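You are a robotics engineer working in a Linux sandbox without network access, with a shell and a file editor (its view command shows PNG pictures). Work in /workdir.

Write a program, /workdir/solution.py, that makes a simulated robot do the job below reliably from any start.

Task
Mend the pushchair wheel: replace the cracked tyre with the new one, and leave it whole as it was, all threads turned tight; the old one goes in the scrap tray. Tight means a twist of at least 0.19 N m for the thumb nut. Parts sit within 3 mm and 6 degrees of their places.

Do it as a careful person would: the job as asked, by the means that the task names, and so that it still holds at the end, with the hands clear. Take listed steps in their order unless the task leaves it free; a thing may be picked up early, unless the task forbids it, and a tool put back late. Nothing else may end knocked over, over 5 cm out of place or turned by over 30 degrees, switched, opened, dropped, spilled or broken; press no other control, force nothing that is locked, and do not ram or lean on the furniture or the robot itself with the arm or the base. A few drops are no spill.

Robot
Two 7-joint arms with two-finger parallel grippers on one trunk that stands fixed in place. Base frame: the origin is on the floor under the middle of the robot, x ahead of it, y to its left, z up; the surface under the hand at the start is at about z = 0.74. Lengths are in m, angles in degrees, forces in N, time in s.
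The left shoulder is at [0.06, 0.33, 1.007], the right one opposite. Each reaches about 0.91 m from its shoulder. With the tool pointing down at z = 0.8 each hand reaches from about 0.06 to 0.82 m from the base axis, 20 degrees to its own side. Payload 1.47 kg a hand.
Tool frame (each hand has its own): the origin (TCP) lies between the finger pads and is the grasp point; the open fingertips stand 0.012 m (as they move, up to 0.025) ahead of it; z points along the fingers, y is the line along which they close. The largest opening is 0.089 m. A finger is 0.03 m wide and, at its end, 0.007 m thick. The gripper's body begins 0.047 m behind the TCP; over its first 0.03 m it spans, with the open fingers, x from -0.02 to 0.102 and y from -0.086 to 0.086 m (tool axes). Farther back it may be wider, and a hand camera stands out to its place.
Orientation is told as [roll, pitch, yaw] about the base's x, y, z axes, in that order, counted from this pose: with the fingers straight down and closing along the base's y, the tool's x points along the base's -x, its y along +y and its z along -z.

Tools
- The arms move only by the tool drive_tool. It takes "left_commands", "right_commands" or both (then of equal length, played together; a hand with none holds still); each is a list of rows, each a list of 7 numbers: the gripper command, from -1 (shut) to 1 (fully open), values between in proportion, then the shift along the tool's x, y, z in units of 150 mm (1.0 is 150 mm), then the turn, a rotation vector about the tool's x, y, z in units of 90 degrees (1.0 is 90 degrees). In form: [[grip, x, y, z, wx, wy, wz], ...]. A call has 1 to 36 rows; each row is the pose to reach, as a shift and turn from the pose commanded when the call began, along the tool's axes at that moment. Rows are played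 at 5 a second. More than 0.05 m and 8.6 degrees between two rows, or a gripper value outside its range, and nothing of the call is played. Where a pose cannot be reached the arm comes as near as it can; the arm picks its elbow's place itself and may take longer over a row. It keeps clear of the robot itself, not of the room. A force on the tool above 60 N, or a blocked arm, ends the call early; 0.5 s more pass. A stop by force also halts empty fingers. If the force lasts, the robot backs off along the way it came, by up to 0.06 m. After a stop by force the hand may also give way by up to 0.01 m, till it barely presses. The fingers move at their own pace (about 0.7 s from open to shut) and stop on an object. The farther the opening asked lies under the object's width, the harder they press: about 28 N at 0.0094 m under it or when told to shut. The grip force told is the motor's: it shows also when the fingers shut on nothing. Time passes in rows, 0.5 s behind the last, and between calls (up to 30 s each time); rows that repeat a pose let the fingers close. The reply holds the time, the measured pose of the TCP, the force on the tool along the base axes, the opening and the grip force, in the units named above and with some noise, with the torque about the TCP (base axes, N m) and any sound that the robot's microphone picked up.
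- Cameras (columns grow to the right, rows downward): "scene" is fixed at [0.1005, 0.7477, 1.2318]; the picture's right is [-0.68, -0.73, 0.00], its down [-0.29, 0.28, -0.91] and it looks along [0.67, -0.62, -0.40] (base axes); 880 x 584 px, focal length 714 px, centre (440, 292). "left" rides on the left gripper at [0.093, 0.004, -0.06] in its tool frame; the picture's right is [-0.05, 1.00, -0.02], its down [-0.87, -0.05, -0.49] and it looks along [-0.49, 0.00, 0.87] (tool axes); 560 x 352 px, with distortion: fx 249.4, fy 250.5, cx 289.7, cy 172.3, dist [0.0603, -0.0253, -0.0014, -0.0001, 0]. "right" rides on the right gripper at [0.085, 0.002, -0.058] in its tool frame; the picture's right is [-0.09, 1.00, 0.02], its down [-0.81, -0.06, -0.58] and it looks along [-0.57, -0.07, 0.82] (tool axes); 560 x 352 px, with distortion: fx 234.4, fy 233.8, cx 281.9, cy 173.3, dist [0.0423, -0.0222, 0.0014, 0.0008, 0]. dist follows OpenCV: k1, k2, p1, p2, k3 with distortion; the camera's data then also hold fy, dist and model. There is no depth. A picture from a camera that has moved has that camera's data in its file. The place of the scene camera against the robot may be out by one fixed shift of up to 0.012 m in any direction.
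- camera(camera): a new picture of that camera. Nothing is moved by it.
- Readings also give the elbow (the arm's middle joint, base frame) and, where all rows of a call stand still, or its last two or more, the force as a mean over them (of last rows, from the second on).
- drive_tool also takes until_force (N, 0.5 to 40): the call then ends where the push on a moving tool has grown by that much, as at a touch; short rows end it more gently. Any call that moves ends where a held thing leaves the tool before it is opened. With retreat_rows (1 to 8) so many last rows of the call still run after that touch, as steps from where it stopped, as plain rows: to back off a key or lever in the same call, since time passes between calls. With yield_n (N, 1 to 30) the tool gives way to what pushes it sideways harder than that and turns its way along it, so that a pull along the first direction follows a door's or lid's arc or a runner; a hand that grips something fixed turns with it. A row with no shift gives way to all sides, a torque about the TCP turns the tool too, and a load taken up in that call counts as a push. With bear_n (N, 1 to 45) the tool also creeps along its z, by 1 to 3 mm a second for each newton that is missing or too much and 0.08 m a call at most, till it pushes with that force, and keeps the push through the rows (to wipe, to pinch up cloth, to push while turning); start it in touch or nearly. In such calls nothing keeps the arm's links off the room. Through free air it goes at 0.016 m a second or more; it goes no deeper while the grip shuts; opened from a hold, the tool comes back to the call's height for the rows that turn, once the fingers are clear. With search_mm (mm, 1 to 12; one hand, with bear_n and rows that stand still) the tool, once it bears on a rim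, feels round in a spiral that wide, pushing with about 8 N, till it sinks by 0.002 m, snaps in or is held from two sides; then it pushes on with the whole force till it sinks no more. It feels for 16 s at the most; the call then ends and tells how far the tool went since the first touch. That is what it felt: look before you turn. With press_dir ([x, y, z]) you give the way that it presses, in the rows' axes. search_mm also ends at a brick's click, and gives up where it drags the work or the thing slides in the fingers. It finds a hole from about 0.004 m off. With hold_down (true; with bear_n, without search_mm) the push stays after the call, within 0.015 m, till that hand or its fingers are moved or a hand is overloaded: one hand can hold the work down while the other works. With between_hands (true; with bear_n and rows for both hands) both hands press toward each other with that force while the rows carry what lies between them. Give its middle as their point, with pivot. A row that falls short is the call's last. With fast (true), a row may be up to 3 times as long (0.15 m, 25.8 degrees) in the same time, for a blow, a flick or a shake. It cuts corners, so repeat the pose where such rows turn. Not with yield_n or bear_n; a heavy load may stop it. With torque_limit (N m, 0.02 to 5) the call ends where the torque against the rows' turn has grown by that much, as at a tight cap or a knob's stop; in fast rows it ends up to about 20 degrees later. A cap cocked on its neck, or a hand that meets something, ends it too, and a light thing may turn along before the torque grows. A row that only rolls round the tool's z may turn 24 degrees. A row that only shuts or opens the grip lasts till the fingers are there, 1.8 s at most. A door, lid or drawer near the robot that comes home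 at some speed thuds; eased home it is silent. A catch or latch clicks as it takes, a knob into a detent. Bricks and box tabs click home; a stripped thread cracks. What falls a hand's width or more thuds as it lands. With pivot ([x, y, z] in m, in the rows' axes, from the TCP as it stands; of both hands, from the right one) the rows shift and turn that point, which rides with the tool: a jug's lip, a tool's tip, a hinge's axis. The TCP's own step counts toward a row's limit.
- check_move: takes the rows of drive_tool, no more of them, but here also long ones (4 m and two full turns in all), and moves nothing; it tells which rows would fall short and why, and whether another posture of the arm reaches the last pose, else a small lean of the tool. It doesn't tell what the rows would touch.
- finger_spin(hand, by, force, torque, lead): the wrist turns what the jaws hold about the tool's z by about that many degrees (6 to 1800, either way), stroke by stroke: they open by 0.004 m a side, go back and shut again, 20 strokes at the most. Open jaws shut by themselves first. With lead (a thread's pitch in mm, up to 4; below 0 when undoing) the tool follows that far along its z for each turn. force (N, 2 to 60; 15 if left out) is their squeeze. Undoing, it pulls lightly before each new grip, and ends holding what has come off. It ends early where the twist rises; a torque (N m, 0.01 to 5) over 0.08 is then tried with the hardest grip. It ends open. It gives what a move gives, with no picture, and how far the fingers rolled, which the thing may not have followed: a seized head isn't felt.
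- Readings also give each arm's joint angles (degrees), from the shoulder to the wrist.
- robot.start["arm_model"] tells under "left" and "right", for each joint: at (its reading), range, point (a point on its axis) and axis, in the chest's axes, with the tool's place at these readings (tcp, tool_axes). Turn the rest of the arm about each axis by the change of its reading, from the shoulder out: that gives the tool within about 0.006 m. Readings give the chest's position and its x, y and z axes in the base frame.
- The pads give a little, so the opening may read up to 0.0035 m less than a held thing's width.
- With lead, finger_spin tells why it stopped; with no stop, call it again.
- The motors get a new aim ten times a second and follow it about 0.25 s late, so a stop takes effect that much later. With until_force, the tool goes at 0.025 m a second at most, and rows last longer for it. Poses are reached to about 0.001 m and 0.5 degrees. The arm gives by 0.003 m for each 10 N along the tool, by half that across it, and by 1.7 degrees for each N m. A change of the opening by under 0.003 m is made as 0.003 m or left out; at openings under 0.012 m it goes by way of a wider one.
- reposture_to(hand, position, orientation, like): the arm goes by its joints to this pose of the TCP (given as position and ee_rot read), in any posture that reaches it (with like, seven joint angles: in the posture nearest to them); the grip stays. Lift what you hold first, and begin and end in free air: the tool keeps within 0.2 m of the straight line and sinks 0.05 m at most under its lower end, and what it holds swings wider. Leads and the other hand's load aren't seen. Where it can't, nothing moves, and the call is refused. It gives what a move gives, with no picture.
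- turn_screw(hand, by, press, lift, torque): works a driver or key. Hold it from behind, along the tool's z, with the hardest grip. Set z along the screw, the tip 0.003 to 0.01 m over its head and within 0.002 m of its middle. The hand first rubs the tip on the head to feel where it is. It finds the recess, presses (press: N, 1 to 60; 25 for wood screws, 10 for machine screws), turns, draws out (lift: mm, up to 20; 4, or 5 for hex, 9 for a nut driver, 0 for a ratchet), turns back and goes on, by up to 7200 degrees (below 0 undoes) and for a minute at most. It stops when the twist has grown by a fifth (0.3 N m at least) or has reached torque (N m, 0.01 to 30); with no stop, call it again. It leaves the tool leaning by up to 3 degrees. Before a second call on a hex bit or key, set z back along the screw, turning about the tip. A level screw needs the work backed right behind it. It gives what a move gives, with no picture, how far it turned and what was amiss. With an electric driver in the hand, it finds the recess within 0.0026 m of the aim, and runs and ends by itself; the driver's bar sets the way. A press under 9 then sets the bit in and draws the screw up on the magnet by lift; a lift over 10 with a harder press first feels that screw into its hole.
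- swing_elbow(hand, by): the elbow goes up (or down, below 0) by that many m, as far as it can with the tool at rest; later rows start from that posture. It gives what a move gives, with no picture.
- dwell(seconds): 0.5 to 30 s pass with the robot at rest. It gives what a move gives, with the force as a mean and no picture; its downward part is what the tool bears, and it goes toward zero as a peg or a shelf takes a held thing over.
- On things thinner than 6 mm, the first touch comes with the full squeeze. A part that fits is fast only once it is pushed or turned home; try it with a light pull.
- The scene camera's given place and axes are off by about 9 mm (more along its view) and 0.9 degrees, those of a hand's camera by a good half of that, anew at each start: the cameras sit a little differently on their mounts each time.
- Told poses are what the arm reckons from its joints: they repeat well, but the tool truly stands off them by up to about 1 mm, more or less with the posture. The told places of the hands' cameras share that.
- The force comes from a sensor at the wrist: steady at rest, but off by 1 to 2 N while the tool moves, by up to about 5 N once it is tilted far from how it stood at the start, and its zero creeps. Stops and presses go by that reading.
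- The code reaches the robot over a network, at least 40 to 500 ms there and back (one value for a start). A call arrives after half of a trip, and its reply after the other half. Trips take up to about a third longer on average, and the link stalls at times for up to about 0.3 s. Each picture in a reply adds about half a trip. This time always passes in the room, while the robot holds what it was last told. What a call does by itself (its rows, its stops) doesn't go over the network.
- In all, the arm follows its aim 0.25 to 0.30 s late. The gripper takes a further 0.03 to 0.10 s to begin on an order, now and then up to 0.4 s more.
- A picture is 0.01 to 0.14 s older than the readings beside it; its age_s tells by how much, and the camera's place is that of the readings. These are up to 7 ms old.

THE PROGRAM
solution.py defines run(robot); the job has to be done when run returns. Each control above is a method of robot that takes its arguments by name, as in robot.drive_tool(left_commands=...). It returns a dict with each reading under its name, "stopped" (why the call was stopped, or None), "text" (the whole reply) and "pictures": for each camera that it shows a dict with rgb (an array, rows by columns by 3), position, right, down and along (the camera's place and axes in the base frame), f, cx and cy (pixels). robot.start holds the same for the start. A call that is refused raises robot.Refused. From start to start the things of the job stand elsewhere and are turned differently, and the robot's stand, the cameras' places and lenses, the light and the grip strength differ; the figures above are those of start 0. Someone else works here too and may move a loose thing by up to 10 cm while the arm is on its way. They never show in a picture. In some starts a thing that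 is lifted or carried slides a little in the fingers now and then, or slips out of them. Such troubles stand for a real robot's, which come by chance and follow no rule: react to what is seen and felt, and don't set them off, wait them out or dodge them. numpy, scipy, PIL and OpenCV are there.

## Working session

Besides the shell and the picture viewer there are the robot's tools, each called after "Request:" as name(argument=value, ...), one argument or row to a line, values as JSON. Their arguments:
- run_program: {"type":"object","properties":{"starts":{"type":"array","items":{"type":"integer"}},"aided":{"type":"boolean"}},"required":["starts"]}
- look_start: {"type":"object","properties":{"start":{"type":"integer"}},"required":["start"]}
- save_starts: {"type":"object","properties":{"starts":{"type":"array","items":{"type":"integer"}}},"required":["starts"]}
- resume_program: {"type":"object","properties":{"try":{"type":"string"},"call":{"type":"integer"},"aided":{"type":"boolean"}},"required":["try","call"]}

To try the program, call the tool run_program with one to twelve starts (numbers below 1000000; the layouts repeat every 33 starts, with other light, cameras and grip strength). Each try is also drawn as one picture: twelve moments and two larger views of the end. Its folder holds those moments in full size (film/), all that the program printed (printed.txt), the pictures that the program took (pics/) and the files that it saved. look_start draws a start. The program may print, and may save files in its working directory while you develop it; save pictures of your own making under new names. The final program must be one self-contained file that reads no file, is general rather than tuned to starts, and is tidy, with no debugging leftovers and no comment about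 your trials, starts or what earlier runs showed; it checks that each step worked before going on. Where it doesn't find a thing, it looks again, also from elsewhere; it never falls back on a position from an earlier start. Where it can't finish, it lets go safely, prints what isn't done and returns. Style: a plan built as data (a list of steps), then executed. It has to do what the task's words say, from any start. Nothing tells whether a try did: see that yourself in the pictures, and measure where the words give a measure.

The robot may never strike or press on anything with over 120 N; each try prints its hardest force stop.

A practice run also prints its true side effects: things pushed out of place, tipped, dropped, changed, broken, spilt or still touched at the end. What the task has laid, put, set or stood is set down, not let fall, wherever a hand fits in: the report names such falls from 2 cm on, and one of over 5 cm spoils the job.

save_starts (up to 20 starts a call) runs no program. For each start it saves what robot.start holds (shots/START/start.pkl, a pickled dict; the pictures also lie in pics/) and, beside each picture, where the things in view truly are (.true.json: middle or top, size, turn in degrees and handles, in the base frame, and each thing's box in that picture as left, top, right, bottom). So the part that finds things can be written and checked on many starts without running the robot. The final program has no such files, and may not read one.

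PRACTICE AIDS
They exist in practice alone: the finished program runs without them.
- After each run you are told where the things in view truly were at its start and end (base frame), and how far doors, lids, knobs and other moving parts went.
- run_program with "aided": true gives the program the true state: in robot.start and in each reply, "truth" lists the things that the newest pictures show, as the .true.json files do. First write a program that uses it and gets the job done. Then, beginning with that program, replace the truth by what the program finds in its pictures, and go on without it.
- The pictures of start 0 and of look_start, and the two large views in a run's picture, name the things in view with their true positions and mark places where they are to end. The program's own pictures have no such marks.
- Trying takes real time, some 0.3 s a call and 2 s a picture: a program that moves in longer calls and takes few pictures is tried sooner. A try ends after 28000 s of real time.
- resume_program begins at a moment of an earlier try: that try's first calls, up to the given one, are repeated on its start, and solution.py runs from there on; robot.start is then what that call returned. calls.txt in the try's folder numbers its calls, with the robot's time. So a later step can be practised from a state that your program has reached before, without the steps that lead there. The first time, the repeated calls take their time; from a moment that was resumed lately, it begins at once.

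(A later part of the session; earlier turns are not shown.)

```bash
cd /workdir/dev && sed -n 1,440p job.py
```

```text
# ---------------------------------------------------------------- the work

TOLD_TABLE = 0.74
TRAVEL_HEIGHT = 0.185
BETWEEN_ARMS = (0.36, 0.0)
ASIDE, ASIDE_HEIGHT = (0.3, 0.0, 0.0), 0.5  # where an idle hand waits: from its shoulder, and over the table
WORKING_TURN = -60  # of the hand against the arm's bearing: the camera is then on the robot's side
SURE, FAIR = 0.6, 0.45  # the share of a contour that has to lie on edges: anywhere, and in a known place
TOPPLED = 45  # the lean from which on a part has to be stood up again
LYING = [tipped(toward, 90) for toward in range(0, 360, 15)]
PITCHES = (-22, 48)  # between which the hand keeps clear of the table
LEANS = ((-22, PITCHES[0]), (22, PITCHES[1]))  # the hand's least and greatest roll and pitch
LEANING_REACH = 0.085  # what leaning the hand adds to the reach
ROUGH = [0.01, 0.01, 0.01, 0, 0, 0]  # the slack of a first fit
TIGHT = 0.3  # N m
UNSURE_LEVELS = (-0.016, -0.008, 0.0, 0.008, 0.016)  # to try while the table and the cameras are not measured

Hold = namedtuple("Hold", "part foot axes")  # in the tool's axes
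Choice = namedtuple("Choice", "place angles drawback", defaults=[0.0])  # of a pose for the hand


class Job:
    """What is known of the work, and the skills that the plan calls. Each step may be begun again."""

    def __init__(self, robot):
        self.robot = robot
        readings = dict(robot.start)
        self.arms = [Arm(robot, side, readings) for side in SHOULDERS]
        self.main = self.arm = self.arms[0]
        self.hub = np.array([0.55, 0.0, TOLD_TABLE])  # where the axle meets the table
        self.map = self.tray = self.spokes = None
        self.as_taken = None  # the hold that each look at the held part starts from, so that errors don't add up
        self.fallen = None  # a part that has slipped out and has not been set down since
        self.poses = {}
        self.failed_grasps = []
        self.rim_overturned = False

    # ------------------------------------------------------------ getting about

    @property
    def table(self):
        return self.hub[2]

    @property
    def hold(self):
        return self.arm.hold

    @property
    def travel_level(self):
        hanging = self.hold.foot[2] + self.hold.part.droop(self.held_pose()[1]) if self.hold else 0.0
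        return self.table + max(TRAVEL_HEIGHT, AXLE_TOP + 0.011 + hanging)

    def partner(self, arm):
        return next(other for other in self.arms if other is not arm)

    def rise(self):
        if self.arm.aim[2] < self.travel_level - 0.003:
            self.arm.move(at_height(self.arm.aim, self.travel_level), step=0.01 if self.hold else 0.025)

    def travel(self, place, angles, gap=None):
        """Goes up, over everything on the table, and down to a pose."""
        arm, step = self.arm, 0.03 if self.hold else 0.04
        self.rise()
        arm.raise_elbow()
        way = [at_height(place, max(place[2], self.travel_level)), place]
        swing = HAND_LENGTH * np.radians(max(np.hypot(*leaning[:2]) for leaning in (arm.aim_angles, angles)))
        if swing > 0.01:
            # The wrist of a leaning hand swings out as the hand turns, which takes reach to spare.
            arm.move(arm.drawn_in(arm.aim, swing + 0.008), step=step)
            way.insert(0, arm.drawn_in(way[0], swing + 0.008))
        arm.move(*way, angles=angles, gap=gap, step=step, rest=1)

    def hover(self, place, height, turn):
        """Holds the hand over a place, or as near to that as it reaches."""
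        place = self.arm.nearest_reached(at_height(place, self.table + height))
        self.travel(place, [0, 0, self.arm.azimuth(place) + turn])

    def stand_aside(self, arm):
        """Lifts a hand high in front of its own shoulder, where its elbow keeps clear of the walls too."""
        self.arm = arm
        self.hover(arm.shoulder + ASIDE, ASIDE_HEIGHT, np.clip(arm.yaw - arm.azimuth(arm.aim), -340, -20))

    def work_with(self, arm):
        if arm is not self.arm:
            self.stand_aside(self.arm)
            self.arm = arm

    def begin_with(self, arm):
        self.stand_aside(self.partner(arm))
        self.main = self.arm = arm

    # ------------------------------------------------------------ looking

    def look(self):
        arm = self.arm
        picture = self.robot.camera(camera=arm.side)["pictures"][arm.side]
        return View(picture, (arm.place, arm.axes, arm.gap), arm.mount)

    def views_of(self, place, height, spread, first_turn=WORKING_TURN):
        """Pictures of a place, each from somewhere else."""
        limit = max(abs(place[1]), 0.36)
        for turn, aside, higher in ((first_turn, 0, 0), (-20, 1, 0), (-110, -1, 0),
                                    (-190, 0, 0.05), (-270, 0, 0.05), (-350, 0, 0.08)):
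            self.hover([place[0], np.clip(place[1] + aside * spread, -limit, limit)], height + higher, turn)
            yield self.look()

    def on_wheel(self, part):
        """Whether the axle runs through the part."""
        foot = self.poses[part].foot
        return apart(foot, self.hub) < max(0.012, 0.85 * part.offset) and foot[2] > self.table + 0.02

    def on_table(self, part):
        _, foot, axes = self.poses[part]
        return abs(foot[2] - self.table) < 0.003 and lean(axes) < 8 and not self.in_tray(foot, -part.radius / 2)

    def seated(self, part, proud):
        _, foot, axes = self.poses[part]
        return (self.on_wheel(part) and apart(foot, self.hub) < 0.003 and lean(axes) < 4
                and foot[2] < self.table + part.seat + proud + 0.0025 and not (part is RIM and self.rim_overturned))

    def in_tray(self, places, margin):
        return np.abs((places - self.tray.foot) @ self.tray.axes)[..., :2].max(-1) < 0.1 - margin

    def spot_on_axle(self, view, part):
        feet = self.hub + np.arange(part.seat - 0.002, part.entry + 0.004, 0.001)[:, None] * UP
        shape = replace(part.shape, drums=[*part.shape.drums, (0.0056, 0, AXLE_TOP - part.seat)])
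        if not part.offset:
            return best_of(search(view, shape, part.colour, levels, [0.0003, 0.0003, 0.005, 0.01, 0.01, 0])
                           for levels in np.split(feet, [5]))
        tilts = [UPRIGHT] + [tipped(toward, 6) for toward in range(0, 360, 45)]
        return search(view, shape, part.colour, self.possible(part, feet), [0.003, 0.003, 0.005, 0.1, 0.1, 0], tilts)

    def possible(self, part, feet):
        """The feet within reach at which a part would neither be sunk in wheel or table, nor be its twin."""
        spare = np.max([arm.spare_reach(feet, self.table + TRAVEL_HEIGHT) for arm in self.arms], axis=0)
        lowest = self.table + np.where(apart(feet, self.hub) > 0.05, -0.005, part.seat - 0.009)
        feet = feet[(feet[:, 2] > lowest) & (spare + part.offset > -LEANING_REACH)]
        for other, pose in self.poses.items():
            if other is not part and other.shape is part.shape:
                feet = feet[apart(feet, pose.foot) > 0.03]
        return feet

    def ground(self, view, part, reach):
        """A fine grid on the table and the tray's floor, where the part would show and be large enough."""
        feet = self.possible(part, level_grid(at_height(self.poses[part].foot, self.table), reach, 0.002))
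        feet = feet[np.linalg.norm(feet - view.position, axis=-1) < 38 * part.radius]
        feet = feet[ray_radii(feet - self.hub, view.position - self.hub, 0.0, 0.06)[0] > 0.055]
        feet[self.in_tray(feet, 0.0), 2] += TRAY_FLOOR
        return feet

    def spot_standing(self, view, part, reach, least=SURE):
        feet = self.ground(view, part, reach)
        on_table = search(view, part.shape, part.colour, feet, [0.005, 0.005, 0.0003, 0, 0, 0])
        return best_of(seen for seen, bar in ((on_table, least), (self.spot_on_axle(view, part), FAIR))
                       if seen.share > bar)

    def spot_again(self, view, part, pose):
        slack = [0.003, 0.003, 0.05 * part.radius, 0.03, 0.03, 0.05 * (lean(pose.axes) > TOPPLED)]
        seen = fit_pose(view, part.shape, pose.foot, pose.axes, slack)
        return seen if seen.share > FAIR else UNSEEN

    def spot_leaning(self, view, part, reach):
        """Seeks a large part that rests on something: gently tipped anywhere, or propped against the wheel."""
        middle = at_height(self.poses[part].foot, self.table)
        near = self.possible(part, level_grid(middle, reach, 0.006, np.arange(0, 0.11, 0.02)))
        gentle = [tipped(toward, by) for by, each in ((0, 360), (15, 60), (30, 30)) for toward in range(0, 360, each)]
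        steep = [tipped(toward, by) for by in (40, 55, 70) for toward in range(0, 360, 15)]
        at_wheel = [level_grid(self.hub + 0.08 * heading(bearing(axes[:, 2])), 0.036, 0.006,
                               part.droop(axes) + np.array([-0.008, 0.003, 0.014])) for axes in steep]
        sightings = [search(view, part.shape, part.colour, feet, [0.02] * 3 + [0.3, 0.3, 0.1], attitudes, coarse=True)
                     for feet, attitudes in ((near, gentle), (at_wheel, steep))]
        return best_of(seen for seen in sightings if seen.share > FAIR and len(self.possible(part, seen.foot[None])))

    def spot_lying(self, view, part, reach):
        feet = self.ground(view, part, reach) + part.radius * UP
        seen = search(view, part.shape, part.colour, feet, [0.005, 0.005, 0.0005, 0, 0, 0.2], LYING)
        return seen if seen.share > SURE else UNSEEN

    def spot_on_rim(self, view, part, _):
        feet = level_grid(self.hub, 0.06, 0.0015, (0.078,))
        feet = feet[np.abs(apart(feet, self.hub) - 0.04) < 0.02]
        attitudes = LYING[::2] + [UPRIGHT] + [tipped(toward, 15) for toward in range(0, 360, 60)]
        seen = best_of(search(view, part.shape, part.colour, feet + part.droop(axes) * UP,
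                              [0.005, 0.005, 0.002] + [0.1] * 3, [axes]) for axes in attitudes)
        return seen if seen.share > SURE + 0.1 else UNSEEN

    def tell_ends(self, view, seen):
        """The cap's outline is much the same either way round, but its open end is darker than its lip."""
        share, foot, axes = seen
        facing = view.facing(foot + CAP_WALL / 2 * axes[:, 2], axes)
        if abs(facing) < EDGE_ON:
            return UNSEEN
        end = foot + CAP_WALL * axes[:, 2] * (facing > 0)
        inside, lip = (np.median(sample(view.rgb, view.project(end + ring(radius, 0, 24) @ axes.T))[:, 0])
                       for radius in (0.008, 0.0185))
        if (inside < 0.8 * lip) != (facing > 0):
            return seen
        length = np.interp(abs(axes[2, 2]), [0, 1], [CAP_WALL, CAP.height])
        return Sighting(share, foot + length * axes[:, 2], axes * [1, -1, -1])

    def note(self, part, seen):
        """Keeps a sighting; how a round part is turned about its axis is carried over from before."""
        tilt = tipped(bearing(seen.axes[:, 2]), lean(seen.axes))
        self.poses[part] = seen._replace(axes=tilt @ spun(bearing(self.poses[part].axes[:, 0])))

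    def confirmed(self, part, seen):
        """Whether a part is where it was expected, or else shows in its new place from another side as well."""
        if self.poses[part].share and np.linalg.norm(seen.foot - self.poses[part].foot) < 0.015:
            return True
        first = self.arm.yaw - self.arm.azimuth(self.arm.aim)
        for turn in (turn for turn in (-20, -110, -200, -290) if abs(turn - first) > 35):
            self.hover(seen.foot - 0.06 * heading(self.arm.azimuth(seen.foot) + turn), 0.225, turn)
            view = self.look()
            again = self.spot_again(view, part, seen)
            if again.share > SURE and abs(view.facing(seen.foot, seen.axes)) > EDGE_ON:
                return apart(again.foot, seen.foot) < 0.002 + part.radius / 10
        return False

    def locate(self, part):
        ways = [self.spot_standing] + ([self.spot_leaning] if part.large else [self.spot_lying, self.spot_on_rim])
        for nearer, reach, height in ((0.0, 0.13, TRAVEL_HEIGHT), (0.0, 0.45, 0.23), (0.22, 0.45, 0.23)):
            for view in self.views_of(self.poses[part].foot - [nearer, 0, 0], height, reach / 2):
                for spot in ways:
                    seen = spot(view, part, reach)
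                    if seen.share and part is CAP and apart(seen.foot, self.hub) > 0.005:
                        seen = self.tell_ends(view, seen)
                    if seen.share and self.confirmed(part, seen):
                        self.note(part, seen)
                        return self.inspect_rim(view) if part is RIM else None
        raise Trouble(f"the {part.name} is not to be seen")

    def inspect_rim(self, view):
        """Notes which face of the outer rim is up, and how its spokes are turned."""
        share, foot, axes = self.poses[RIM]
        self.rim_overturned = fit_pose(view, RIM_LIP_SHAPE, foot, axes, [0.002] * 3 + [0.05] * 3).share > 0.65
        turn = wrap(spoke_angle([view], foot) - self.spokes - bearing(axes[:, 0]), 60)
        self.poses[RIM] = Sighting(share, foot, axes @ spun(turn))

    def spot_tray(self, view, middle, reach):
        """Returns whether the tray shows, and notes its place if that is a new one."""
        if self.hold:
            view.tyre_in_hand = self.held_pose()
            again = fit_pose(view, TRAY_SHAPE, *self.tray[1:], [0.002, 0.002, 0.001, 0, 0, 0.02])
            if again.share > SURE + 0.1 and apart(again.foot, self.tray.foot) < 0.005:
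                return True
        attitudes = [spun(angle) for angle in range(0, 90, 5)]
        feet = level_grid(at_height(middle, self.table), reach, 0.004)
        slack = [0.01, 0.01, 0.001 if self.arm.mount.any() else 0.01, 0, 0, 0.1]
        seen = search(view, TRAY_SHAPE, ORANGE, feet, slack, attitudes)
        if seen.share > SURE + 0.1:
            self.tray = seen._replace(foot=at_height(seen.foot, self.table))
        return seen.share > SURE + 0.1

    def locate_tray(self):
        if not any(self.spot_tray(view, self.tray.foot, 0.15) for view in self.views_of(self.tray.foot, 0.24, 0.1)):
            raise Trouble("the scrap tray is not to be seen")

    def calibrate(self, shape, colour, crisp_shape, foot):
        """Sees a round thing from all sides, which tells both its foot and how the camera sits on the hand."""
        self.hover(foot, 0.215, -40)
        views = []
        for height, turns in ((0.215, (-40, -160, -280)), (0.16, (-280, -160, -40))):
            for turn in turns:
                place = self.arm.nearest_reached(at_height(foot, self.table + height))
                self.arm.move(place, angles=[0, 0, self.arm.azimuth(foot) + turn], gap=FULL_GAP, rest=2)
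                views.append(self.look())
        feet = level_grid(foot, 0.03, 0.0015, np.arange(-0.016, 0.017, 0.004))
        sightings = [search(view, shape, colour, feet, ROUGH) for view in views]
        if sum(seen.share > 0.5 for seen in sightings) < 4:
            raise Trouble("the hand's camera does not show the work clearly")
        start = at_height(np.mean([seen.foot for seen in sightings if seen.share > 0.5], axis=0), foot[2])
        numbers, share = match_contours(views, crisp_shape, lambda n: (start + [n[0], n[1], 0], UPRIGHT),
                                        [0.01] * 2 + [0.005] * 3 + [0.01] * 3, FAR, mount_of=lambda n: n[2:])
        if share < SURE:
            raise Trouble("the hand camera's pictures do not agree")
        self.arm.mount = numbers[2:]
        return start + [numbers[0], numbers[1], 0], views

    # ------------------------------------------------------------ making room

    def obstacles(self, but=None):
        """Upright drums round all that stands on the table, as rows of x, y, top and radius."""
        drums = [(*(self.hub + top * UP), radius) for top, radius in STAND]
        drums += [(*(self.tray.foot + self.tray.axes @ point), 0.003) for point in TRAY_SHAPE.points]
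        drums += [(*(pose.foot + max(part.shape.circles)[1] * UP), part.radius)
                  for part, pose in self.poses.items() if part is not but]
        return np.array(drums + [(*point, 0.006) for point in self.map.clutter])

    def yaws(self, place):
        """The yaws that the wrist allows at a place."""
        return self.arm.azimuth(place) + np.arange(-350, 0, 10)

    def roomiest(self, part, choices):
        """The place and angles that leave the hand most room while it handles this part."""
        drums, underside = self.obstacles(but=part), hand_underside(part.opening)
        drums = drums[apart(drums, choices[0].place) < 0.33]
        if self.hold and self.askew(90):
            # The part will be picked up once more, with the hand leaning the other way.
            underside = np.vstack([underside, underside @ turned(np.radians([0, np.ptp(PITCHES), 0]))])

        def cost(choice):
            place, angles, drawback = choice
            points = (place + underside @ tool_axes(angles).T)[:, None]
            room = np.maximum(apart(points, drums) - drums[:, 3], points[..., 2] - drums[:, 2]).min(1, initial=1)
            spare = self.arm.spare_reach(place, self.travel_level)
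            at_wrist = self.arm.spare_leaning(place, angles, self.travel_level)
            cramped = (np.maximum(0.015 - room, 0) ** 2).sum() + max(0.002 - room.min(), 0) + max(0.006 - at_wrist, 0)
            twisted = abs(angles[2] - self.arm.azimuth(place) - WORKING_TURN)
            failures = sum(apart(place, where) < 0.015 and np.abs(wrap(how - angles)).max() < 20
                           for where, how in self.failed_grasps)
            stretched = 10 * max(0.1 - spare, 0) + 300 * max(0.01 - spare, 0)
            return drawback + 1e4 * cramped + twisted / 200 + stretched + 15 * failures

        return min(choices, key=cost)[:2]

    def roomiest_yaw(self, foot):
        return self.roomiest(self.hold.part, [Choice(*self.hand_pose(foot, yaw)) for yaw in self.yaws(foot)])[1][2]

    def free_spot(self, radius, arms, but=None):
        """A bare place near the wheel, well within reach, with room for the fingers round it."""
        cells, drums = self.map.cells, self.obstacles(but)
        usable = (self.map.room > radius) & (apart(cells, self.hub) < 0.4) & ~self.in_tray(cells, 0.0)
        cells, room = cells[usable], self.map.room[usable]
        room = np.minimum(room + 0.015, (apart(cells[:, None], drums) - drums[:, 3]).min(1)) - radius
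        spare = np.min([arm.spare_reach(cells, self.table + TRAVEL_HEIGHT) for arm in arms], axis=0)
        far = apart(cells, self.hub)
        merit = 8 * np.minimum(room, 0.05) + 2 * np.minimum(spare, 0.11) - np.abs(far - 0.16)
        merit[(room < 0.012) | (spare < -radius / 2)] = -np.inf
        if not np.isfinite(merit).any():
            raise Trouble("there is no room on the table")
        return at_height(cells[merit.argmax()], self.table)

    # ------------------------------------------------------------ handling

    def held_pose(self, hold=None):
        _, foot, axes = hold or self.hold
        return self.arm.place + self.arm.axes @ foot, self.arm.axes @ axes

    def hold_of(self, part, seen):
        return Hold(part, (seen.foot - self.arm.place) @ self.arm.axes, self.arm.axes.T @ seen.axes)

    def leaned(self, place, angles):
        """The hand's angles, leaned so as to bring the wrist nearer where the arm would else fall short."""
        lack = np.clip(0.01 - self.arm.spare_leaning(place, angles, self.travel_level), 0, 0.1)
        return angles - np.degrees(1.15 * lack / HAND_LENGTH) * heading(self.arm.azimuth(place) + 90 - angles[2])

    def hand_pose(self, foot, yaw, righted=True):
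        """Where the hand has to be for the held part to stand on this place, as nearly upright as it can."""
        def place_for(angles):
            axes = tool_axes(angles)
            return foot + self.hold.part.droop(axes @ self.hold.axes) * UP - axes @ self.hold.foot

        x, y, z = TOOL_DOWN @ self.hold.axes[:, 2] if righted else UP
        level = [*np.clip(np.degrees([np.arcsin(y), -np.arctan2(x, z)]), *LEANS), yaw]
        leaned = self.leaned(place_for(level), level)
        return place_for(leaned), leaned

    def askew(self, by=12):
        return lean(TOOL_DOWN @ self.hold.axes) > by

    def gripping(self, part):
        return self.arm.gap > 0.35 * part.width and self.arm.read("finger_force") > 5

    def require_grip(self):
        if not self.gripping(self.hold.part):
            raise Trouble(f"the {self.hold.part.name} has slipped out of the fingers")

    def require_straight(self, within=12):
        """Puts a part down again, to be taken anew, unless it is seen to sit straight in the fingers."""
        if not self.check_hold() or self.askew(within):
            name = self.hold.part.name
            self.park()
            raise Trouble(f"the {name} sat askew in the fingers")

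    def check_hold(self):
        """Sees how the part sits in the fingers now. Returns whether that could be made out."""
        self.require_grip()
        part, view, frame = self.hold.part, self.look(), self.arm.axes
        foot, axes = self.held_pose(self.as_taken)
        slack = [0.004, 0.001, 0.004, 0.1, 0.1, 0] if part.offset else [0.0007, 0.0002, 0.004, 0.01, 0.04, 0]
        seen = fit_pose(view, part.shape, foot, axes, slack, frame)
        shifts = np.array([*product(range(-10, 11), [0], range(-10 if part.large else -3, 17))]) / 1000 @ frame.T
        sags = (-8, -4, 0, 4, 8) if part.offset else (0,)
        turns = np.radians([(sag, swing, 0) for sag in sags for swing in range(-30, 31, 5)]) @ frame.T
        colour = {} if part.offset else part.colour  # too much of a tyre is outside the picture to go by that
        for enough, wider in ((0.8, 1), (FAIR, 2)):
            if seen.share < enough and (part.large or not self.askew(TOPPLED)):
                slid = search(view, part.shape, colour, foot + wider * shifts, slack, turned(wider * turns) @ axes,
                              frame, coarse=wider > 1)
                if slid.share > FAIR and slid.share > seen.share + 0.08 + 7 * np.linalg.norm(slid.foot - foot):
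                    seen, self.as_taken = slid, self.hold_of(part, slid)
        if seen.share > FAIR:
            self.arm.hold = self.hold_of(part, seen)
        return seen.share > FAIR

    def straight_grasps(self, part):
        """The hand's poses that take a part along its axis, or as nearly so as the hand can lean."""
        def place_for(side, angles):
            _, across, along = tool_axes(angles).T
            return pads - side * unit(across - (across @ axis) * axis) - PAD_DEPTH * along

        _, foot, axes = self.poses[part]
        toward, tilt = bearing(axes[:, 2]), lean(axes) if lean(axes) > 4 else 0.0
        axis = tipped(toward, tilt)[:, 2]
        deeper = 0.006 if part.large and tilt > 10 else 0.0
        pads = foot + axis * (part.depth - PAD_DEPTH - deeper)
        for yaw, side in product(self.yaws(foot), {part.offset, -part.offset}):
            x, y, z = tipped(toward - yaw, tilt)[:, 2]
            aligned = [*np.clip(np.degrees([-np.arcsin(y), np.arctan2(x, z)]), *LEANS), yaw]
            leaned = self.leaned(place_for(side, aligned), aligned)
            crooked = 100 * (1 + tool_axes(aligned)[:, 2] @ axis) + 0.3 * abs(leaned[0] - aligned[0])
            yield Choice(place_for(side, leaned), leaned, crooked)

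    def slanted_grasps(self, part):
        """The hand's poses that reach under the wheel, or take a toppled part so that it can be tipped upright."""
        _, foot, axes = self.poses[part]
        yaws, middle = self.yaws(foot), foot + part.height / 2 * axes[:, 2]
        if TOPPLED < lean(axes) < 180 - TOPPLED:
            yaws = yaws.mean() + wrap(bearing(axes[:, 2]) + np.array([0, 180]) - yaws.mean())
        for pitch, yaw in product((PITCHES[0], 0, 20, 40), yaws):
            across, _, along = tool_axes([0, pitch, yaw]).T
            level = foot[2] - part.droop(axes) + 0.002 + 0.015 * abs(across[2]) - tip_length(part.width) * along[2]
            wrong_end = part is CAP and heading(yaw) @ axes[:, 2] > 0.5
            yield Choice(middle + along * (level - middle[2]) / along[2], [0, pitch, yaw],
                         5 + pitch / 20 + 5 * wrong_end)

    def grasps(self, part):
        upright = part.large or lean(self.poses[part].axes) < TOPPLED
        centred = list(self.straight_grasps(part)) if upright else []
        if part.large or self.on_wheel(part) and upright:
            return centred
        return [Choice(place + shift * heading(angles[2]), angles, drawback + 400 * abs(shift))
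                for place, angles, drawback in (*centred, *self.slanted_grasps(part)) for shift in (0, -0.008, 0.008)]

    def reach_for(self, part):
        """Sets the open fingers round a part, looking again on the way down."""
        before = self.poses[part]
        place, angles = self.roomiest(part, self.grasps(part))
        self.failed_grasps.append((place, np.array(angles)))
```

```bash
cd /workdir/dev && sed -n 441,881p job.py
```

```text
        along = tool_axes(angles)[:, 2]
        straight = along @ before.axes[:, 2] < -0.98
        back = -along * (part.height + tip_length(part.opening) - part.depth + 0.01 if straight else 0.06)
        self.travel(at_height(place + back, self.travel_level), angles, part.opening)
        if self.arm.feel_down(place + back, 8, step=0.02):
            raise Trouble(f"the hand met something on the way to the {part.name}")
        self.arm.move()
        if self.on_table(part) or self.seated(part, part.proud):
            seen = self.spot_standing(self.look(), part, 0.01, FAIR)
        else:
            seen = self.spot_again(self.look(), part, before)
        if not seen.share or np.linalg.norm(seen.foot - before.foot) > 0.008:
            self.poses[part] = before._replace(share=0.0)
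            raise Trouble(f"the {part.name} is no longer where it was")
        self.note(part, seen)
        if self.seated(part, 0.0) and not part.offset:
            self.note(part, seen._replace(foot=self.hub + part.seat * UP))
        _, foot, axes = self.poses[part]
        place = place + foot - before.foot
        self.arm.move(place + back, place, step=0.004, until_force=4)
        if np.linalg.norm(self.arm.place - place) > 0.0035:
            raise Trouble(f"the fingers met something on the way to the {part.name}")
        if not self.on_wheel(part) and fit_pose(self.look(), part.shape, foot, axes, [0.002] * 3 + [0] * 3).share < 0.4:
            raise Trouble(f"the {part.name} is not between the fingers")

    def pick(self, part):
        """Takes a part from where it was last seen, and lifts it."""
        arm = self.arm
        self.reach_for(part)
        in_hand = (self.poses[part].foot - arm.place) @ arm.axes
        if part is NUT and self.on_wheel(NUT):
            self.unscrew()
        else:
            arm.move(gap=0)
        if not self.gripping(part) or abs(arm.gap - part.width) > 0.005:
            raise Trouble(f"the fingers did not get hold of the {part.name}")
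        in_hand[1] = np.copysign(part.offset, in_hand[1])
        arm.hold = self.as_taken = Hold(part, in_hand, arm.axes.T @ self.poses[part].axes)
        start, angles = arm.aim, arm.aim_angles
        if not self.work_free(part):
            self.require_grip()
            arm.move(start, angles=angles, step=0.004, until_force=20)
            self.release()
            raise Trouble(f"the {part.name} caught on something")
        self.rise()
        self.check_hold()
        self.failed_grasps.clear()

    def work_free(self, part):
        """Eases a part away from the wheel, so that it can be lifted straight up. Returns whether it came."""
        arm, (_, foot, axes), way, angles = self.arm, self.poses[part], [], None
        if part.offset and self.seated(part, 0.0):
            # A tyre that rubs on the inner rim drags it along. The axle would then stop the last, sideways leg.
            outward = heading(bearing(arm.aim - foot))
            way = [arm.aim + out * outward + up * UP for out, up in ((0.0007, 0), (0.0007, 0.034), (0.02, 0.034))]
        elif part.offset and self.on_wheel(part):
            # One that hangs on the axle hooks under the inner rim, until it is swung level about its high side.
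            toward = bearing(axes[:, 2])
            level = foot + part.offset * (UPRIGHT - tipped(toward, lean(axes))) @ heading(toward)
            *way, angles = self.hand_pose(at_height(level, max(level[2], self.table + part.entry)), arm.yaw)
        elif foot[2] < self.table + 0.04 and apart(foot, self.hub) < part.radius + 0.075:
            outward = (part.radius + 0.09 - apart(foot, self.hub)) * heading(bearing(foot - self.hub))
            way = [arm.aim + 0.005 * UP, arm.aim + 0.005 * UP + outward]
        return not way or not arm.move(*way, angles=angles, step=0.0015, until_force=8)

    def follow_nut(self):
        """Sets the open fingers level with the nut, wherever it stands on its thread."""
        seen = self.spot_on_axle(self.look(), NUT)
        if seen.share > SURE:
            self.poses[NUT] = seen
        self.arm.move(at_height(self.hub, self.poses[NUT].foot[2] + NUT.depth),
                      angles=[0, 0, self.arm.yaw], gap=NUT.opening, step=0.005)

    def unscrew(self):
        for by, force in [(360, 60)] + [(1800, 40)] * 6:
            if not self.seated(NUT, NUT.proud - 0.004):
                # A nut that was let go at the very end of its thread catches there until it is turned forward.
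                self.arm.spin(by=150, force=20, lead=THREAD_PITCH_MM)
            if "come off" in self.arm.spin(by=-by, force=force, lead=-THREAD_PITCH_MM):
                return
            self.follow_nut()
        raise Trouble("the thumb nut does not come off")

    def release(self):
        part = self.hold.part
        self.poses[part] = Sighting(1.0, *self.held_pose())
        self.arm.move(gap=self.arm.gap + 0.014)
        self.arm.hold, self.fallen, self.arm.caution = None, None, 0.0
        self.rise()

    def carry(self, foot, yaw):
        place, angles = self.hand_pose(foot, yaw, righted=not self.askew())
        self.travel(at_height(place, self.travel_level), angles)

    def lower(self, foot, yaw):
        place, angles = self.hand_pose(foot, yaw, righted=not self.askew())
        self.arm.move(at_height(place, self.arm.aim[2]), angles=angles)
        if self.arm.feel_down(place, 8, step=0.02):
            self.require_grip()
            self.avoid(foot)
        self.arm.move()

    def avoid(self, foot):
        if apart(foot, self.hub) > 0.05:
            self.map.clutter = np.vstack([self.map.clutter, at_height(foot, self.table + 0.03)])
        raise Trouble(f"the {self.hold.part.name} met something on its way down")

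    def set_down(self, foot, watch=lambda: None):
        """Stands the held part on a free place; watch looks at that place on the way down."""
        yaw = self.roomiest_yaw(foot)
        self.carry(foot, yaw)
        self.check_hold()
        watch()
        self.lower(foot + 0.04 * UP, yaw)
        watch()
        known = self.check_hold()
        place, angles = self.hand_pose(foot, yaw)
        blocked = self.arm.move(place + 0.03 * UP, angles=angles, until_force=8)
        touched = blocked or self.arm.feel_down(place - 0.025 * UP)
        self.require_grip()
        if not touched:
            raise Trouble(f"the {self.hold.part.name} did not meet the table")
        if known and self.arm.place[2] > place[2] + 0.012:
            self.avoid(foot)
        self.release()

    def park(self, *also_for):
        part = self.hold.part
        self.set_down(self.free_spot(0.072 if self.askew(TOPPLED) else part.radius, [self.arm, *also_for], but=part))
        self.locate(part)

    def take(self, part, carrier):
        """Gets a part into this arm's hand; one out of its reach is handed over by way of the table."""
        if not self.hold:
            arm, foot = carrier if self.on_table(part) else self.main, self.poses[part].foot
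            self.pick_with(arm if self.on_wheel(part) else self.arm_for(foot, arm, part.offset), part)
        if part is RIM and self.rim_overturned:
            self.turn_over()
        if self.arm is not carrier:
            self.park(carrier)
            self.pick_with(carrier, part)

    def turn_over(self):
        """Passes the rim to the other hand, which takes it by its other boss and so brings its other face up."""
        def place_for(arm, back):
            return middle + (RIM.depth - RIM.height / 2 + back) * np.sign(arm.shoulder * [0, 1, 0])

        def roll_inward(arm, *stages):
            for roll in stages:
                place = place_for(arm, 0.05 + HAND_LENGTH * (1 - np.sin(np.radians(roll))))
                arm.move(place, angles=[roll * np.sign(arm.shoulder[1]), 0, -180])
                arm.raise_elbow()

        self.require_straight(5)
        giver, taker, middle = self.arm, self.partner(self.arm), np.array([0.48, 0, self.table + 0.33])
        for arm, gap in ((taker, RIM.opening), (giver, None)):
            self.arm = arm
            self.travel(place_for(arm, 0.3), [0, 0, -180], gap)
            roll_inward(arm, 30, 60, 90)
        giver.move(place_for(giver, 0), rest=1)
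        foot, axes = self.held_pose()
        middle = foot + RIM.height / 2 * axes[:, 2]
        taker.move(place_for(taker, 0.03), place_for(taker, 0), step=0.004, until_force=5)
        taker.move(gap=0)
        if abs(taker.gap - RIM.width) < 0.004:
            giver.hold, taker.hold = None, Hold(RIM, RIM.depth * UP, TOOL_DOWN)
            self.arm, self.as_taken, self.rim_overturned = taker, taker.hold, False
        holder, empty = self.arm, self.partner(self.arm)
        empty.move(gap=RIM.opening)
        for arm in (empty, holder):
            roll_inward(arm, 90, 60, 30, 0)
            self.stand_aside(arm)
        if self.rim_overturned:
            raise Trouble("the other hand did not get hold of the outer rim")

    def arm_for(self, foot, preferred, overhang):
        """An arm that comes within this overhang of a place, if possible hardly leaning its hand."""
        for least, arm in product((-0.01, -LEANING_REACH), (preferred, self.partner(preferred))):
            if arm.spare_reach(foot, self.table + TRAVEL_HEIGHT) + overhang > least:
                return arm
        raise Trouble("neither arm reaches far enough")

    def pick_with(self, arm, part):
        if arm is not self.arm:
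            self.work_with(arm)
            if self.on_table(part) and not arm.mount.any():
                self.calibrate(part.shape, part.colour, part.shape, self.poses[part].foot)
            self.locate(part)
        self.pick(part)

    def put_on(self):
        """Slides the held part over the axle, turned as it was, and feels for the way in if it catches."""
        arm, part = self.arm, self.hold.part
        seat = self.hub + (part.seat + part.proud) * UP
        yaw = self.roomiest_yaw(seat)
        if part in (RIM, SPACER, CAP):
            azimuth = arm.azimuth(self.hub)
            turn = wrap(180 - azimuth - bearing((TOOL_DOWN @ self.hold.axes)[:, 0])) - 180
            yaw = azimuth + np.clip(turn, -355, -5)
        if not self.askew():
            self.carry(seat, yaw)
        self.require_straight()
        self.lower(self.hub + (part.entry + 0.008) * UP, yaw)
        self.require_straight()
        home = self.hand_pose(seat, yaw)[0]
        arm.move(at_height(home, arm.aim[2]), angles=self.hand_pose(seat, yaw)[1])
        arm.feel_down(home - 0.005 * UP)
        self.require_grip()
        highest = home[2] + (0.008 if part is CAP else 0.004)
        if arm.place[2] > highest:
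            arm.move(rest=2, bear_n=6, search_mm=5)
            self.require_grip()
        if arm.place[2] > highest:
            self.lift_clear()
            self.let_go()
            raise Trouble(f"the {part.name} did not slide on")
        self.release()

    # ------------------------------------------------------------ the plan's steps

    def find_wheel(self):
        def spot_wheel(view):
            return search(view, WHEEL_SHAPE, RED, level_grid(self.hub, 0.55, 0.0025, UNSURE_LEVELS), ROUGH)

        wheel = best_of(spot_wheel(View(picture)) for picture in self.robot.start["pictures"].values())
        for arm in self.arms:
            if wheel.share < SURE:
                self.begin_with(arm)
                ahead = self.hub + [-0.1, arm.shoulder[1] / 2, 0]
                wheel = next((seen for seen in map(spot_wheel, self.views_of(ahead, 0.33, 0.15))
                              if seen.share > SURE), UNSEEN)
        if wheel.share < SURE:
            raise Trouble("the wheel is not to be seen")
        self.hub = at_height(wheel.foot, TOLD_TABLE)
        self.begin_with(min(self.arms, key=lambda arm: apart(arm.shoulder, self.hub)))

    def survey(self):
        """Finds the new tyre, the tray and the bare parts of the table, and the wheel again."""
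        views, wheel, tyre = [], UNSEEN, UNSEEN
        feet = level_grid(self.hub, 0.48, 0.003, UNSURE_LEVELS)
        for view in self.views_of(self.hub - 0.18 * heading(self.arm.azimuth(self.hub)), 0.36, 0.18, -10):
            views.append(view)
            wheel = best_of([wheel, search(view, WHEEL_SHAPE, RED, feet[apart(feet, self.hub) < 0.1], ROUGH)])
            tyre = best_of([tyre, search(view, TYRE_SHAPE, BLACK, feet[apart(feet, self.hub) > 0.1], ROUGH)])
            self.spot_tray(view, self.hub, 0.5)
            if self.tray and min(wheel.share, tyre.share) > SURE:
                self.hub, self.poses[NEW_TYRE] = at_height(wheel.foot, self.table), tyre
                known = [(self.hub, 0.11), (tyre.foot, 0.1), (self.tray.foot, 0.165)]
                self.hover(BETWEEN_ARMS, 0.36, -10)
                self.map = TableMap([views[0], self.look()], self.hub, known)
                return
        raise Trouble("the wheel, the new tyre and the scrap tray are not all to be seen")

    def feel_table(self):
        spot = self.free_spot(0.02, [self.arm]) + tip_length(0) * UP
        self.travel(spot + 0.03 * UP, [0, 0, self.arm.azimuth(spot) + WORKING_TURN], gap=0)
        heights = []
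        for _ in range(2):
            if not self.arm.feel_down(spot - 0.03 * UP):
                raise Trouble("the fingers did not meet the table")
            heights.append(self.arm.place[2] - tip_length(0))
            self.arm.move(self.arm.aim + 0.008 * UP)
        if np.ptp(heights) > 0.0015:
            raise Trouble("two touches of the table disagree")
        self.hub = at_height(self.hub, np.mean(heights))
        self.poses[NEW_TYRE] = self.poses[NEW_TYRE]._replace(foot=at_height(self.poses[NEW_TYRE].foot, self.table))

    def measure_axle(self):
        self.hub, views = self.calibrate(WHEEL_SHAPE, RED, FLANGE_SHAPE, self.hub)
        self.spokes = spoke_angle(views, self.hub + RIM.seat * UP)
        for part in (CAP, NUT, SPACER, RIM, OLD_TYRE):
            self.poses[part] = Sighting(1.0, self.hub + part.seat * UP, UPRIGHT)

    def set_aside(self, part):
        if not self.hold:
            self.locate(part)
            if self.on_table(part):
                return
        self.take(part, self.main)
        self.park()
        if not self.on_table(part):
            raise Trouble(f"the {part.name} does not stand on the table")

    def scrap(self, part):
        def scrapped():
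            self.locate(part)
            return self.in_tray(self.poses[part].foot, 0.065)

        def watch_tray():
            if self.spot_tray(self.look(), goal, 0.13) and apart(self.tray.foot, goal) > 0.012:
                raise Trouble("the scrap tray is no longer where it was")

        if not self.hold:
            self.locate_tray()
            if scrapped() and part is not self.fallen:
                return
        self.take(part, self.arm_for(self.tray.foot, self.main, part.offset))
        self.locate_tray()
        goal = at_height(self.tray.foot, self.table + TRAY_FLOOR)
        self.set_down(goal, watch_tray)
        self.locate_tray()
        if not scrapped():
            raise Trouble(f"the {part.name} does not lie in the tray")

    def mount(self, part):
        if not self.hold:
            self.work_with(self.main)
            self.locate(part)
            if self.seated(part, part.proud) and not (part.large and part is self.fallen):
                return
        self.take(part, self.main)
        self.put_on()
        self.locate(part)
        if not self.seated(part, part.proud):
            raise Trouble(f"the {part.name} does not sit in its place")

    def align_rim(self):
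        """Fits the outer rim, and turns it in its seat if its spokes do not stand as they did."""
        self.mount(RIM)
        error = wrap(bearing(self.poses[RIM].axes[:, 0]), 60)
        if abs(error) > 3:
            self.reach_for(RIM)
            self.arm.move(gap=0)
            self.arm.move(angles=self.arm.aim_angles - [0, 0, error], rest=1)
            self.arm.move(gap=RIM.opening)
            self.mount(RIM)

    def tighten(self):
        arm = self.main
        self.mount(NUT)
        level = self.poses[NUT].foot[2] + NUT.depth
        self.travel(at_height(self.hub, level), [0, 0, arm.azimuth(self.hub) + WORKING_TURN], NUT.opening)
        for _ in range(8):
            stopped = arm.spin(by=1800, force=20, lead=THREAD_PITCH_MM, torque=TIGHT)
            self.follow_nut()
            if "twist" in stopped:
                break
        if not self.seated(NUT, 0.0):
            self.set_aside(NUT)
            raise Trouble("the thumb nut did not run down to its seat")
        if "twist" not in arm.spin(by=40, force=20, lead=THREAD_PITCH_MM, torque=TIGHT):
            raise Trouble("the thumb nut does not resist a second twist")
        self.rise()

    def press_cap(self):
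        arm = self.main
        self.mount(CAP)
        top = self.hub + (CAP.seat + CAP.height + tip_length(0)) * UP
        for force, step in ((28, 0.002), (40, 0.003)):
            if not arm.last_heard("snap"):
                self.travel(top + 0.01 * UP, [0, 0, arm.azimuth(self.hub) + WORKING_TURN], gap=0)
                arm.feel_down(top - 0.05 * UP, force, step)
                self.rise()
        arm.move(gap=CAP.opening)
        self.locate(CAP)
        if not arm.last_heard("snap") or not self.seated(CAP, 0.0):
            self.set_aside(CAP)
            raise Trouble("the hub cap did not snap home")

    def withdraw(self):
        self.stand_aside(self.arm)

    # ------------------------------------------------------------ after a trouble

    def lift_clear(self):
        """Lifts the hand: with the part if that is still held and comes freely, else with open fingers."""
        arm = self.arm = next((arm for arm in self.arms if arm.hold), self.arm)
        above = at_height(arm.aim, max(arm.aim[2], self.travel_level))
        if arm.hold and (not self.gripping(arm.hold.part) or arm.move(above, until_force=20)):
            self.poses[arm.hold.part] = Sighting(0.0, *self.held_pose())
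            arm.hold, self.fallen = None, arm.hold.part
        if not arm.hold:
            arm.move(gap=max(arm.gap + 0.012, 0.04))
        self.rise()

    def sort_arms(self):
        """Gives both arms their usual posture, and stands the idle one aside."""
        worker = self.arm if self.hold else self.main
        for arm in (self.partner(worker), worker):
            if arm.contorted and arm.place[2] > self.travel_level - 0.02:
                arm.reposture(at_height(arm.shoulder + ASIDE, self.table + ASIDE_HEIGHT), WORKING_TURN)
        self.stand_aside(self.partner(worker))
        self.arm = worker

    def let_go(self):
        if self.hold:
            self.set_down(self.free_spot(self.hold.part.radius, [self.arm], but=self.hold.part))


# ---------------------------------------------------------------- the plan

PLAN = [
    ("find the wheel", Job.find_wheel),
    ("look over the table", Job.survey),
    ("feel the table's height", Job.feel_table),
    ("measure where the axle is", Job.measure_axle),
    ("pull the hub cap off", Job.set_aside, CAP),
    ("unscrew the thumb nut", Job.set_aside, NUT),
    ("take the spacer off", Job.set_aside, SPACER),
    ("take the outer rim off", Job.set_aside, RIM),
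    ("put the cracked tyre in the scrap tray", Job.scrap, OLD_TYRE),
    ("fit the new tyre", Job.mount, NEW_TYRE),
    ("fit the outer rim, turned as it was", Job.align_rim),
    ("fit the spacer", Job.mount, SPACER),
    ("fit the thumb nut and turn it tight", Job.tighten),
    ("fit the hub cap and press it home", Job.press_cap),
    ("take the hands clear", Job.withdraw),
]
AFTER_TROUBLE = [("lift the hand clear", Job.lift_clear), ("sort the arms out", Job.sort_arms)]
GIVING_UP = [("put down what is held", Job.let_go), ("take the hands clear", Job.withdraw)]
TRIES = 10


def attempt(job, title, action, *arguments):
    """Runs one action. Returns whether it worked."""
    try:
        action(job, *arguments)
        return True
    except (Trouble, job.robot.Refused) as trouble:
        print(f"Trying to {title}: {trouble}")
        return False


def persist(job, step):
    for _ in range(TRIES):
        if attempt(job, *step):
            return True
        for remedy in AFTER_TROUBLE:
            attempt(job, *remedy)
    return False


def run(robot):
    job = Job(robot)
    for number, step in enumerate(PLAN):
        if not persist(job, step):
            for last_step in GIVING_UP:
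                persist(job, last_step)
            print("Not done:", "; ".join(title for title, *_ in PLAN[number:]))
            return
    print("The wheel is mended, and the cracked tyre lies in the scrap tray.")
```

```bash
cd /workdir/dev && cat debug.py drops.py tr ctx; ./tr 033 | cut -c1-220 | head -150
```

```text
# ---------------------------------------------------------------- DEBUG (not in the final file)
from scipy.spatial import cKDTree
import pickle as _pickle, traceback as _tb, time as _time
np.set_printoptions(suppress=True, precision=1, linewidth=200)
_T = {}; _N = [0]; _J = []; _LAST = [None]; _EL = {}
_NAME = {'spacer': 'axle spacer'}
def _now(): return _J[0].arm.readings['time'] if _J else 0
def _log(*a):
    with open('log.txt', 'a') as f: print('[%4.0f]' % _now(), *a, file=f)
def _terr(part, foot, axes):
    t = _T.get(_NAME.get(part.name, part.name))
    if not t: return ''
    if foot is None: return 'true %s tilt %s' % ((t['centre'] - _J[0].hub) * 1000, t['tilt'])
    return 'err %s tilt %s yaw %s' % ((foot + part.height / 2 * axes[:, 2] - t['centre']) * 1000, t['tilt'], t['yaw'])
def _look(self):
    arm = self.arm
    r = self.robot.camera(camera=arm.side)
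    for t in r.get('truth') or []: _T[t['name']] = t
    pic = r['pictures'][arm.side]
    tag = [f.name for f in _tb.extract_stack() if f.name not in ('_look', 'w', '<genexpr>', 'views_of')][-1]
    _pickle.dump({'tag': tag, 'cam': arm.side, 'pic': pic, 'place': arm.place, 'axes': arm.axes, 'gap': arm.gap, 'truth': dict(_T), 'z0': self.table,
                  'now': [t['name'] for t in r.get('truth') or []], 'poses': {p.name: tuple(s) for p, s in self.poses.items()}, 'tray': self.tray and tuple(self.tray),
                  'hub': self.hub, 'mount': arm.mount, 'hold': self.hold and (self.hold.part.name, self.hold.foot, self.hold.axes)}, open('v%03d_%s.pkl' % (_N[0], tag), 'wb'))
    _N[0] += 1
    return View(pic, (arm.place, arm.axes, arm.gap), arm.mount)
Job.look = _look
def _after(cls, name, fn):
    old = getattr(cls, name)
    def w(self, *a, **k):
        t = _time.process_time(); r = old(self, *a, **k); _LAST[0] = _time.process_time() - t; fn(self, r, *a, **k); return r
    setattr(cls, name, w)
def _init(self, r, robot):
    _J.append(self)
    for t in robot.start.get('truth') or []: _T[t['name']] = t
_after(Job, '__init__', _init)
def _call(self, r, control, **k):
    e = self.read('elbow'); o = abs(e[1])
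    if o > max(_EL.get(self.side, 0) + 0.02, 0.42): _EL[self.side] = o; _log('ELBOW', self.side, e * 100, self.read('joint angles'), self.place * 100)
    ex = [x for x in r['text'].split('\n') if x and not x.startswith(('left_', 'right_', 'time', 'chest', 'truth', 'stops so far')) and 'joints allow' not in x]
    if control == 'swing_elbow': return _log('swing')
    if 'work_free' in [f.name for f in _tb.extract_stack()] or control != 'drive_tool' or 'bear_n' in k or [x for x in ex if 'push on the tool' not in x and 'grew' not in x and 'hardest' not in x and not x.startswith('stopped in row')]:
        _log(control, [q for q in k if 'commands' not in q and control == 'drive_tool'], ex, 'p', (self.place - _J[0].hub) * 1000, 'yaw %.0f' % self.yaw, 'F', self.read('contact_force'), 'gap %.1f' % (self.gap * 1000))
_after(Arm, 'call', _call)
_after(Arm, 'feel_down', lambda s, r, low, *a, **k: _log('feel', r, 'rel', (s.place - low) * 1000, 'h %.1f' % (1000 * (s.place[2] - _J[0].table)), 'F', s.read('contact_force'), 'gap %.1f' % (s.gap * 1000)))
def _seen(name):
    def f(s, r, v, p, *a):
        p = p if isinstance(p, Part) else CAP
        _log('v%03d' % (_N[0] - 1), name, p.name, bool(r.share), '%.2f' % r.share, *(((r.foot - s.hub) * 1000, 'lean %.1f' % lean(r.axes)) if r.share else ()), _terr(p, r.foot, r.axes), '(%.0fs)' % _LAST[0] if _LAST[0] > 1.5 else '')
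    _after(Job, name, f)
for _n in ('spot_standing', 'spot_again', 'spot_leaning', 'spot_lying', 'spot_on_rim', 'tell_ends'): _seen(_n)
_after(Job, 'spot_tray', lambda s, r, *a: _log('v%03d' % (_N[0] - 1), 'tray', r, *(('%.2f' % s.tray.share, (s.tray.foot - s.hub) * 1000, 'scrap' in _T and (s.tray.foot - _T['scrap']['top'])[:2] * 1000) if r else ())))
_fp = fit_pose; _SH = []
def fit_pose(*a, **k):
    r = _fp(*a, **k); _SH.append(r.share); return r
_ch = Job.check_hold
def _check(s):
    del _SH[:]; r = _ch(s); x, y, z = TOOL_DOWN @ s.hold.axes[:, 2]
    _log('v%03d' % (_N[0] - 1), 'hold', s.hold.part.name, r, '%.2f/%.2f' % (_SH[0], max(_SH)), s.hold.foot * 1000, 'lean', np.degrees([y, np.arctan2(x, z)]), 'gap %.1f' % (s.arm.gap * 1000), _terr(s.hold.part, *s.held_pose()))
    return r
Job.check_hold = _check
_after(Job, 'reach_for', lambda s, r, p: _log('v%03d' % (_N[0] - 1), 'between', p.name, '%.2f' % _SH[-1]))
_after(Job, 'roomiest', lambda s, r, p, h: _log('roomiest', p.name, (r[0] - s.hub) * 1000, np.array(r[1]) - [0, 0, s.arm.azimuth(r[0])]))
_after(Job, 'calibrate', lambda s, r, *a: _log('cal', s.arm.side, r[0] * 1000, s.arm.mount[:3] * 1000, np.degrees(s.arm.mount[3:]), 'hub cap' in _T and (r[0] - [*_T['hub cap']['centre'][:2], _T['new tyre']['foot_top_z'][0]]) * 1000))
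def _map(s, r):
    n = 101; im = np.clip(s.map.room * 3000, 0, 255).reshape(n, n); im = np.dstack([im] * 3).astype(np.uint8)
    im.reshape(-1, 3)[cKDTree(s.map.cells[:, :2]).query(s.map.clutter[:, :2])[1]] = (0, 0, 255); cv2.imwrite('map.png', cv2.resize(im[::-1, ::-1], None, fx=3, fy=3, interpolation=cv2.INTER_NEAREST))
_after(Job, 'survey', _map)
_att = attempt
def attempt(job, title, action, *a):
    _log('==', title)
    def act(job, *a):
        try: (getattr(Job, action.__name__, action) if action.__name__ != 'w' else action)(job, *a)
        except BaseException as e:
            _log('TROUBLE', e, [f.name for f in _tb.extract_tb(e.__traceback__) if f.name not in ('w', 'act', 'move', 'play', '_play')]); raise
    return _att(job, title, act, *a)
_after(Job, 'inspect_rim', lambda s, r, v: _log('spokes %.1f' % bearing(s.poses[RIM].axes[:, 0]), _T.get('outer rim', {}).get('yaw'), 'lip %.2f' % _SH[-1]))

# ---------------------------------------------------------------- practice only: let parts fall on purpose
_play0 = Arm.play; _D = {'hold': None, 'left': None, 'count': {}, 'step': None, 'rng': None}
_att1 = attempt
def attempt(job, title, action, *a):
    if title not in ('lift the hand clear', 'put down what is held', 'sort the arms out'): _D['step'] = title
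    import io, contextlib
    with contextlib.redirect_stdout(io.StringIO()): return _att1(job, title, action, *a)
def _play(self, poses, **options):
    job = _J[0]
    if _D['rng'] is None: _D['rng'] = np.random.default_rng(int(abs(self.place[0]) * 1e6) + SEED)
    if not job.hold: _D['hold'] = None
    elif _D['hold'] is None:
        _D['hold'] = True
        _D['left'] = _D['rng'].uniform(0.04, 0.2 if 'fit' in _D['step'] and SEED < 100 else 0.33) if _D['count'].get(_D['step'], 0) < DROPS and not job.askew() else 99
    if job.hold and not options:
        way = np.cumsum([np.linalg.norm(b[0] - a[0]) for a, b in zip([(self.aim,)] + poses, poses)])
        ok = (way > _D['left']) & np.array([SEED >= 100 or apart(p + tool_axes(a) @ job.hold.foot, job.hub) > job.hold.part.radius + 0.075 for p, a in poses])
        if SEED >= 200:
            r = np.array([apart(p + tool_axes(a) @ job.hold.foot, job.hub) for p, a in poses]); r0 = apart(job.held_pose()[0], job.hub)
            want = 0.0 + 0.36 * (_D['left'] % 0.29)
            ok = ((r - want) * (r0 - want) < 0) & (_D['left'] < 50) & (job.hold.part.large or SEED >= 300); way = 0 * way
        if ok.any():
            k = int(np.argmax(ok)); _D['left'] = 99
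            _D['count'][_D['step']] = _D['count'].get(_D['step'], 0) + 1
            _play0(self, poses[:k + 1])
            _log('DROP', job.hold.part.name, (job.held_pose()[0] - job.hub) * 1000)
            self.grip = 2 * (self.gap + 0.012) / FULL_GAP - 1
            _play0(self, poses[k + 1:k + 3] or [poses[k]]); self.grip = -1.0; _play0(self, [(self.aim, self.aim_angles)])
            raise Trouble('dropped on purpose')
        _D['left'] -= way[-1]
    return _play0(self, poses, **options)
Arm.play = _play
_ir = Job.inspect_rim
def _insp(s, v):
    _ir(s, v)
    if SEED % 100 == 1 and 'fit the outer' in _D['step'] and not _D.get('flipped'): _D['flipped'] = s.rim_overturned = True; _D['count'][_D['step']] = 9
Job.inspect_rim = _insp
#!/bin/bash
for d in /workdir/runs/$1_*; do echo -n "-- ${d##*start}:"; grep TROUBLE $d/log.txt | grep -v purpose | sed 's/.*TROUBLE //; s/\[.*//; s/the //g; s/arm did not arrive: //; s/stopped in row [0-9]* ([a-z]* hand)//' | cut -c1-50 | uniq -c | head -${2:-12} | tr '\n' ';' | sed 's/  */ /g'; echo; done
#!/bin/bash
# ctx run pattern before after [width]
grep -m1 -B$3 -A$4 "$2" /workdir/runs/$1/log.txt | sed 's/array//g; s/  */ /g; s/; the commanded pose is now the measured one//; s/ (the readings are from after the stop)//; s/approached as far as the arm can: //' | grep -v '\] swing\|lift the hand\|sort the arms' | cut -c1-${5:-190}
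-- 36: 1 thumb nut sat askew in fingers ; 1 thumb nut is no longer where it was ;
-- 37: 2 outer rim is not to be seen ; 1 left place is out of reach ; 6 outer rim is not to be seen ;
-- 38: 4 hub cap is not to be seen ; 1 hub cap is no longer where it was ; 1 hub cap sat askew in fingers ;
-- 39: 9 spacer is not to be seen ; 1 spacer is no longer where it was ;
-- 40: 1 hub cap does not stand on table ; 1 fingers met something on way to spacer ; 1 fingers did not get hold of spacer ; 8 fingers met something on way to spacer ;
-- 41: 5 fingers met something on way to spacer ; 1 fingers did not get hold of spacer ; 2 fingers met something on way to spacer ; 1 fingers did not get hold of spacer ;
-- 42: 1 left : held thing left tool; commanded pose is now; 1 hub cap does not stand on table ; 9 outer rim is not to be seen ;
-- 43: 1 hub cap sat askew in fingers ;
```

```bash
cd /workdir/dev && python3 dr.py 033 | cut -c1-200 | grep -i -E "start|spacer" | head -60; grep -n "fit the spacer" /workdir/runs/033_start40/log.txt | head -3
```

```text
  spacer r124 v124 [-101  -24    5] tilt 180 
  spacer r163 v87 [-111 -122    6] tilt 0 
  outer rim r146 v66 [-166  -74   22] tilt 9 9x spacer is not to be seen; 1x spacer is no longer where it was
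  spacer r85 v40 [-67 -65   6] tilt 0 
  outer rim r198 v83 [-179  -47   17] tilt 0 1x fingers met something on way to sp; 1x fingers did not get hold of spacer; 8x fingers met something on way to sp
  spacer r0 v25 [ 1 -1 98] tilt 0 
  spacer r132 v85 [ 77 -59   6] tilt 180 5x fingers met something on way to; 1x fingers did not get hold of; 2x fingers met something on way to; 1x fingers did not get hold of
  spacer r53 v25 [  0   0 164] tilt 0 
231:[ 788] == fit the spacer
240:[ 814] == fit the spacer
250:[ 845] == fit the spacer
```

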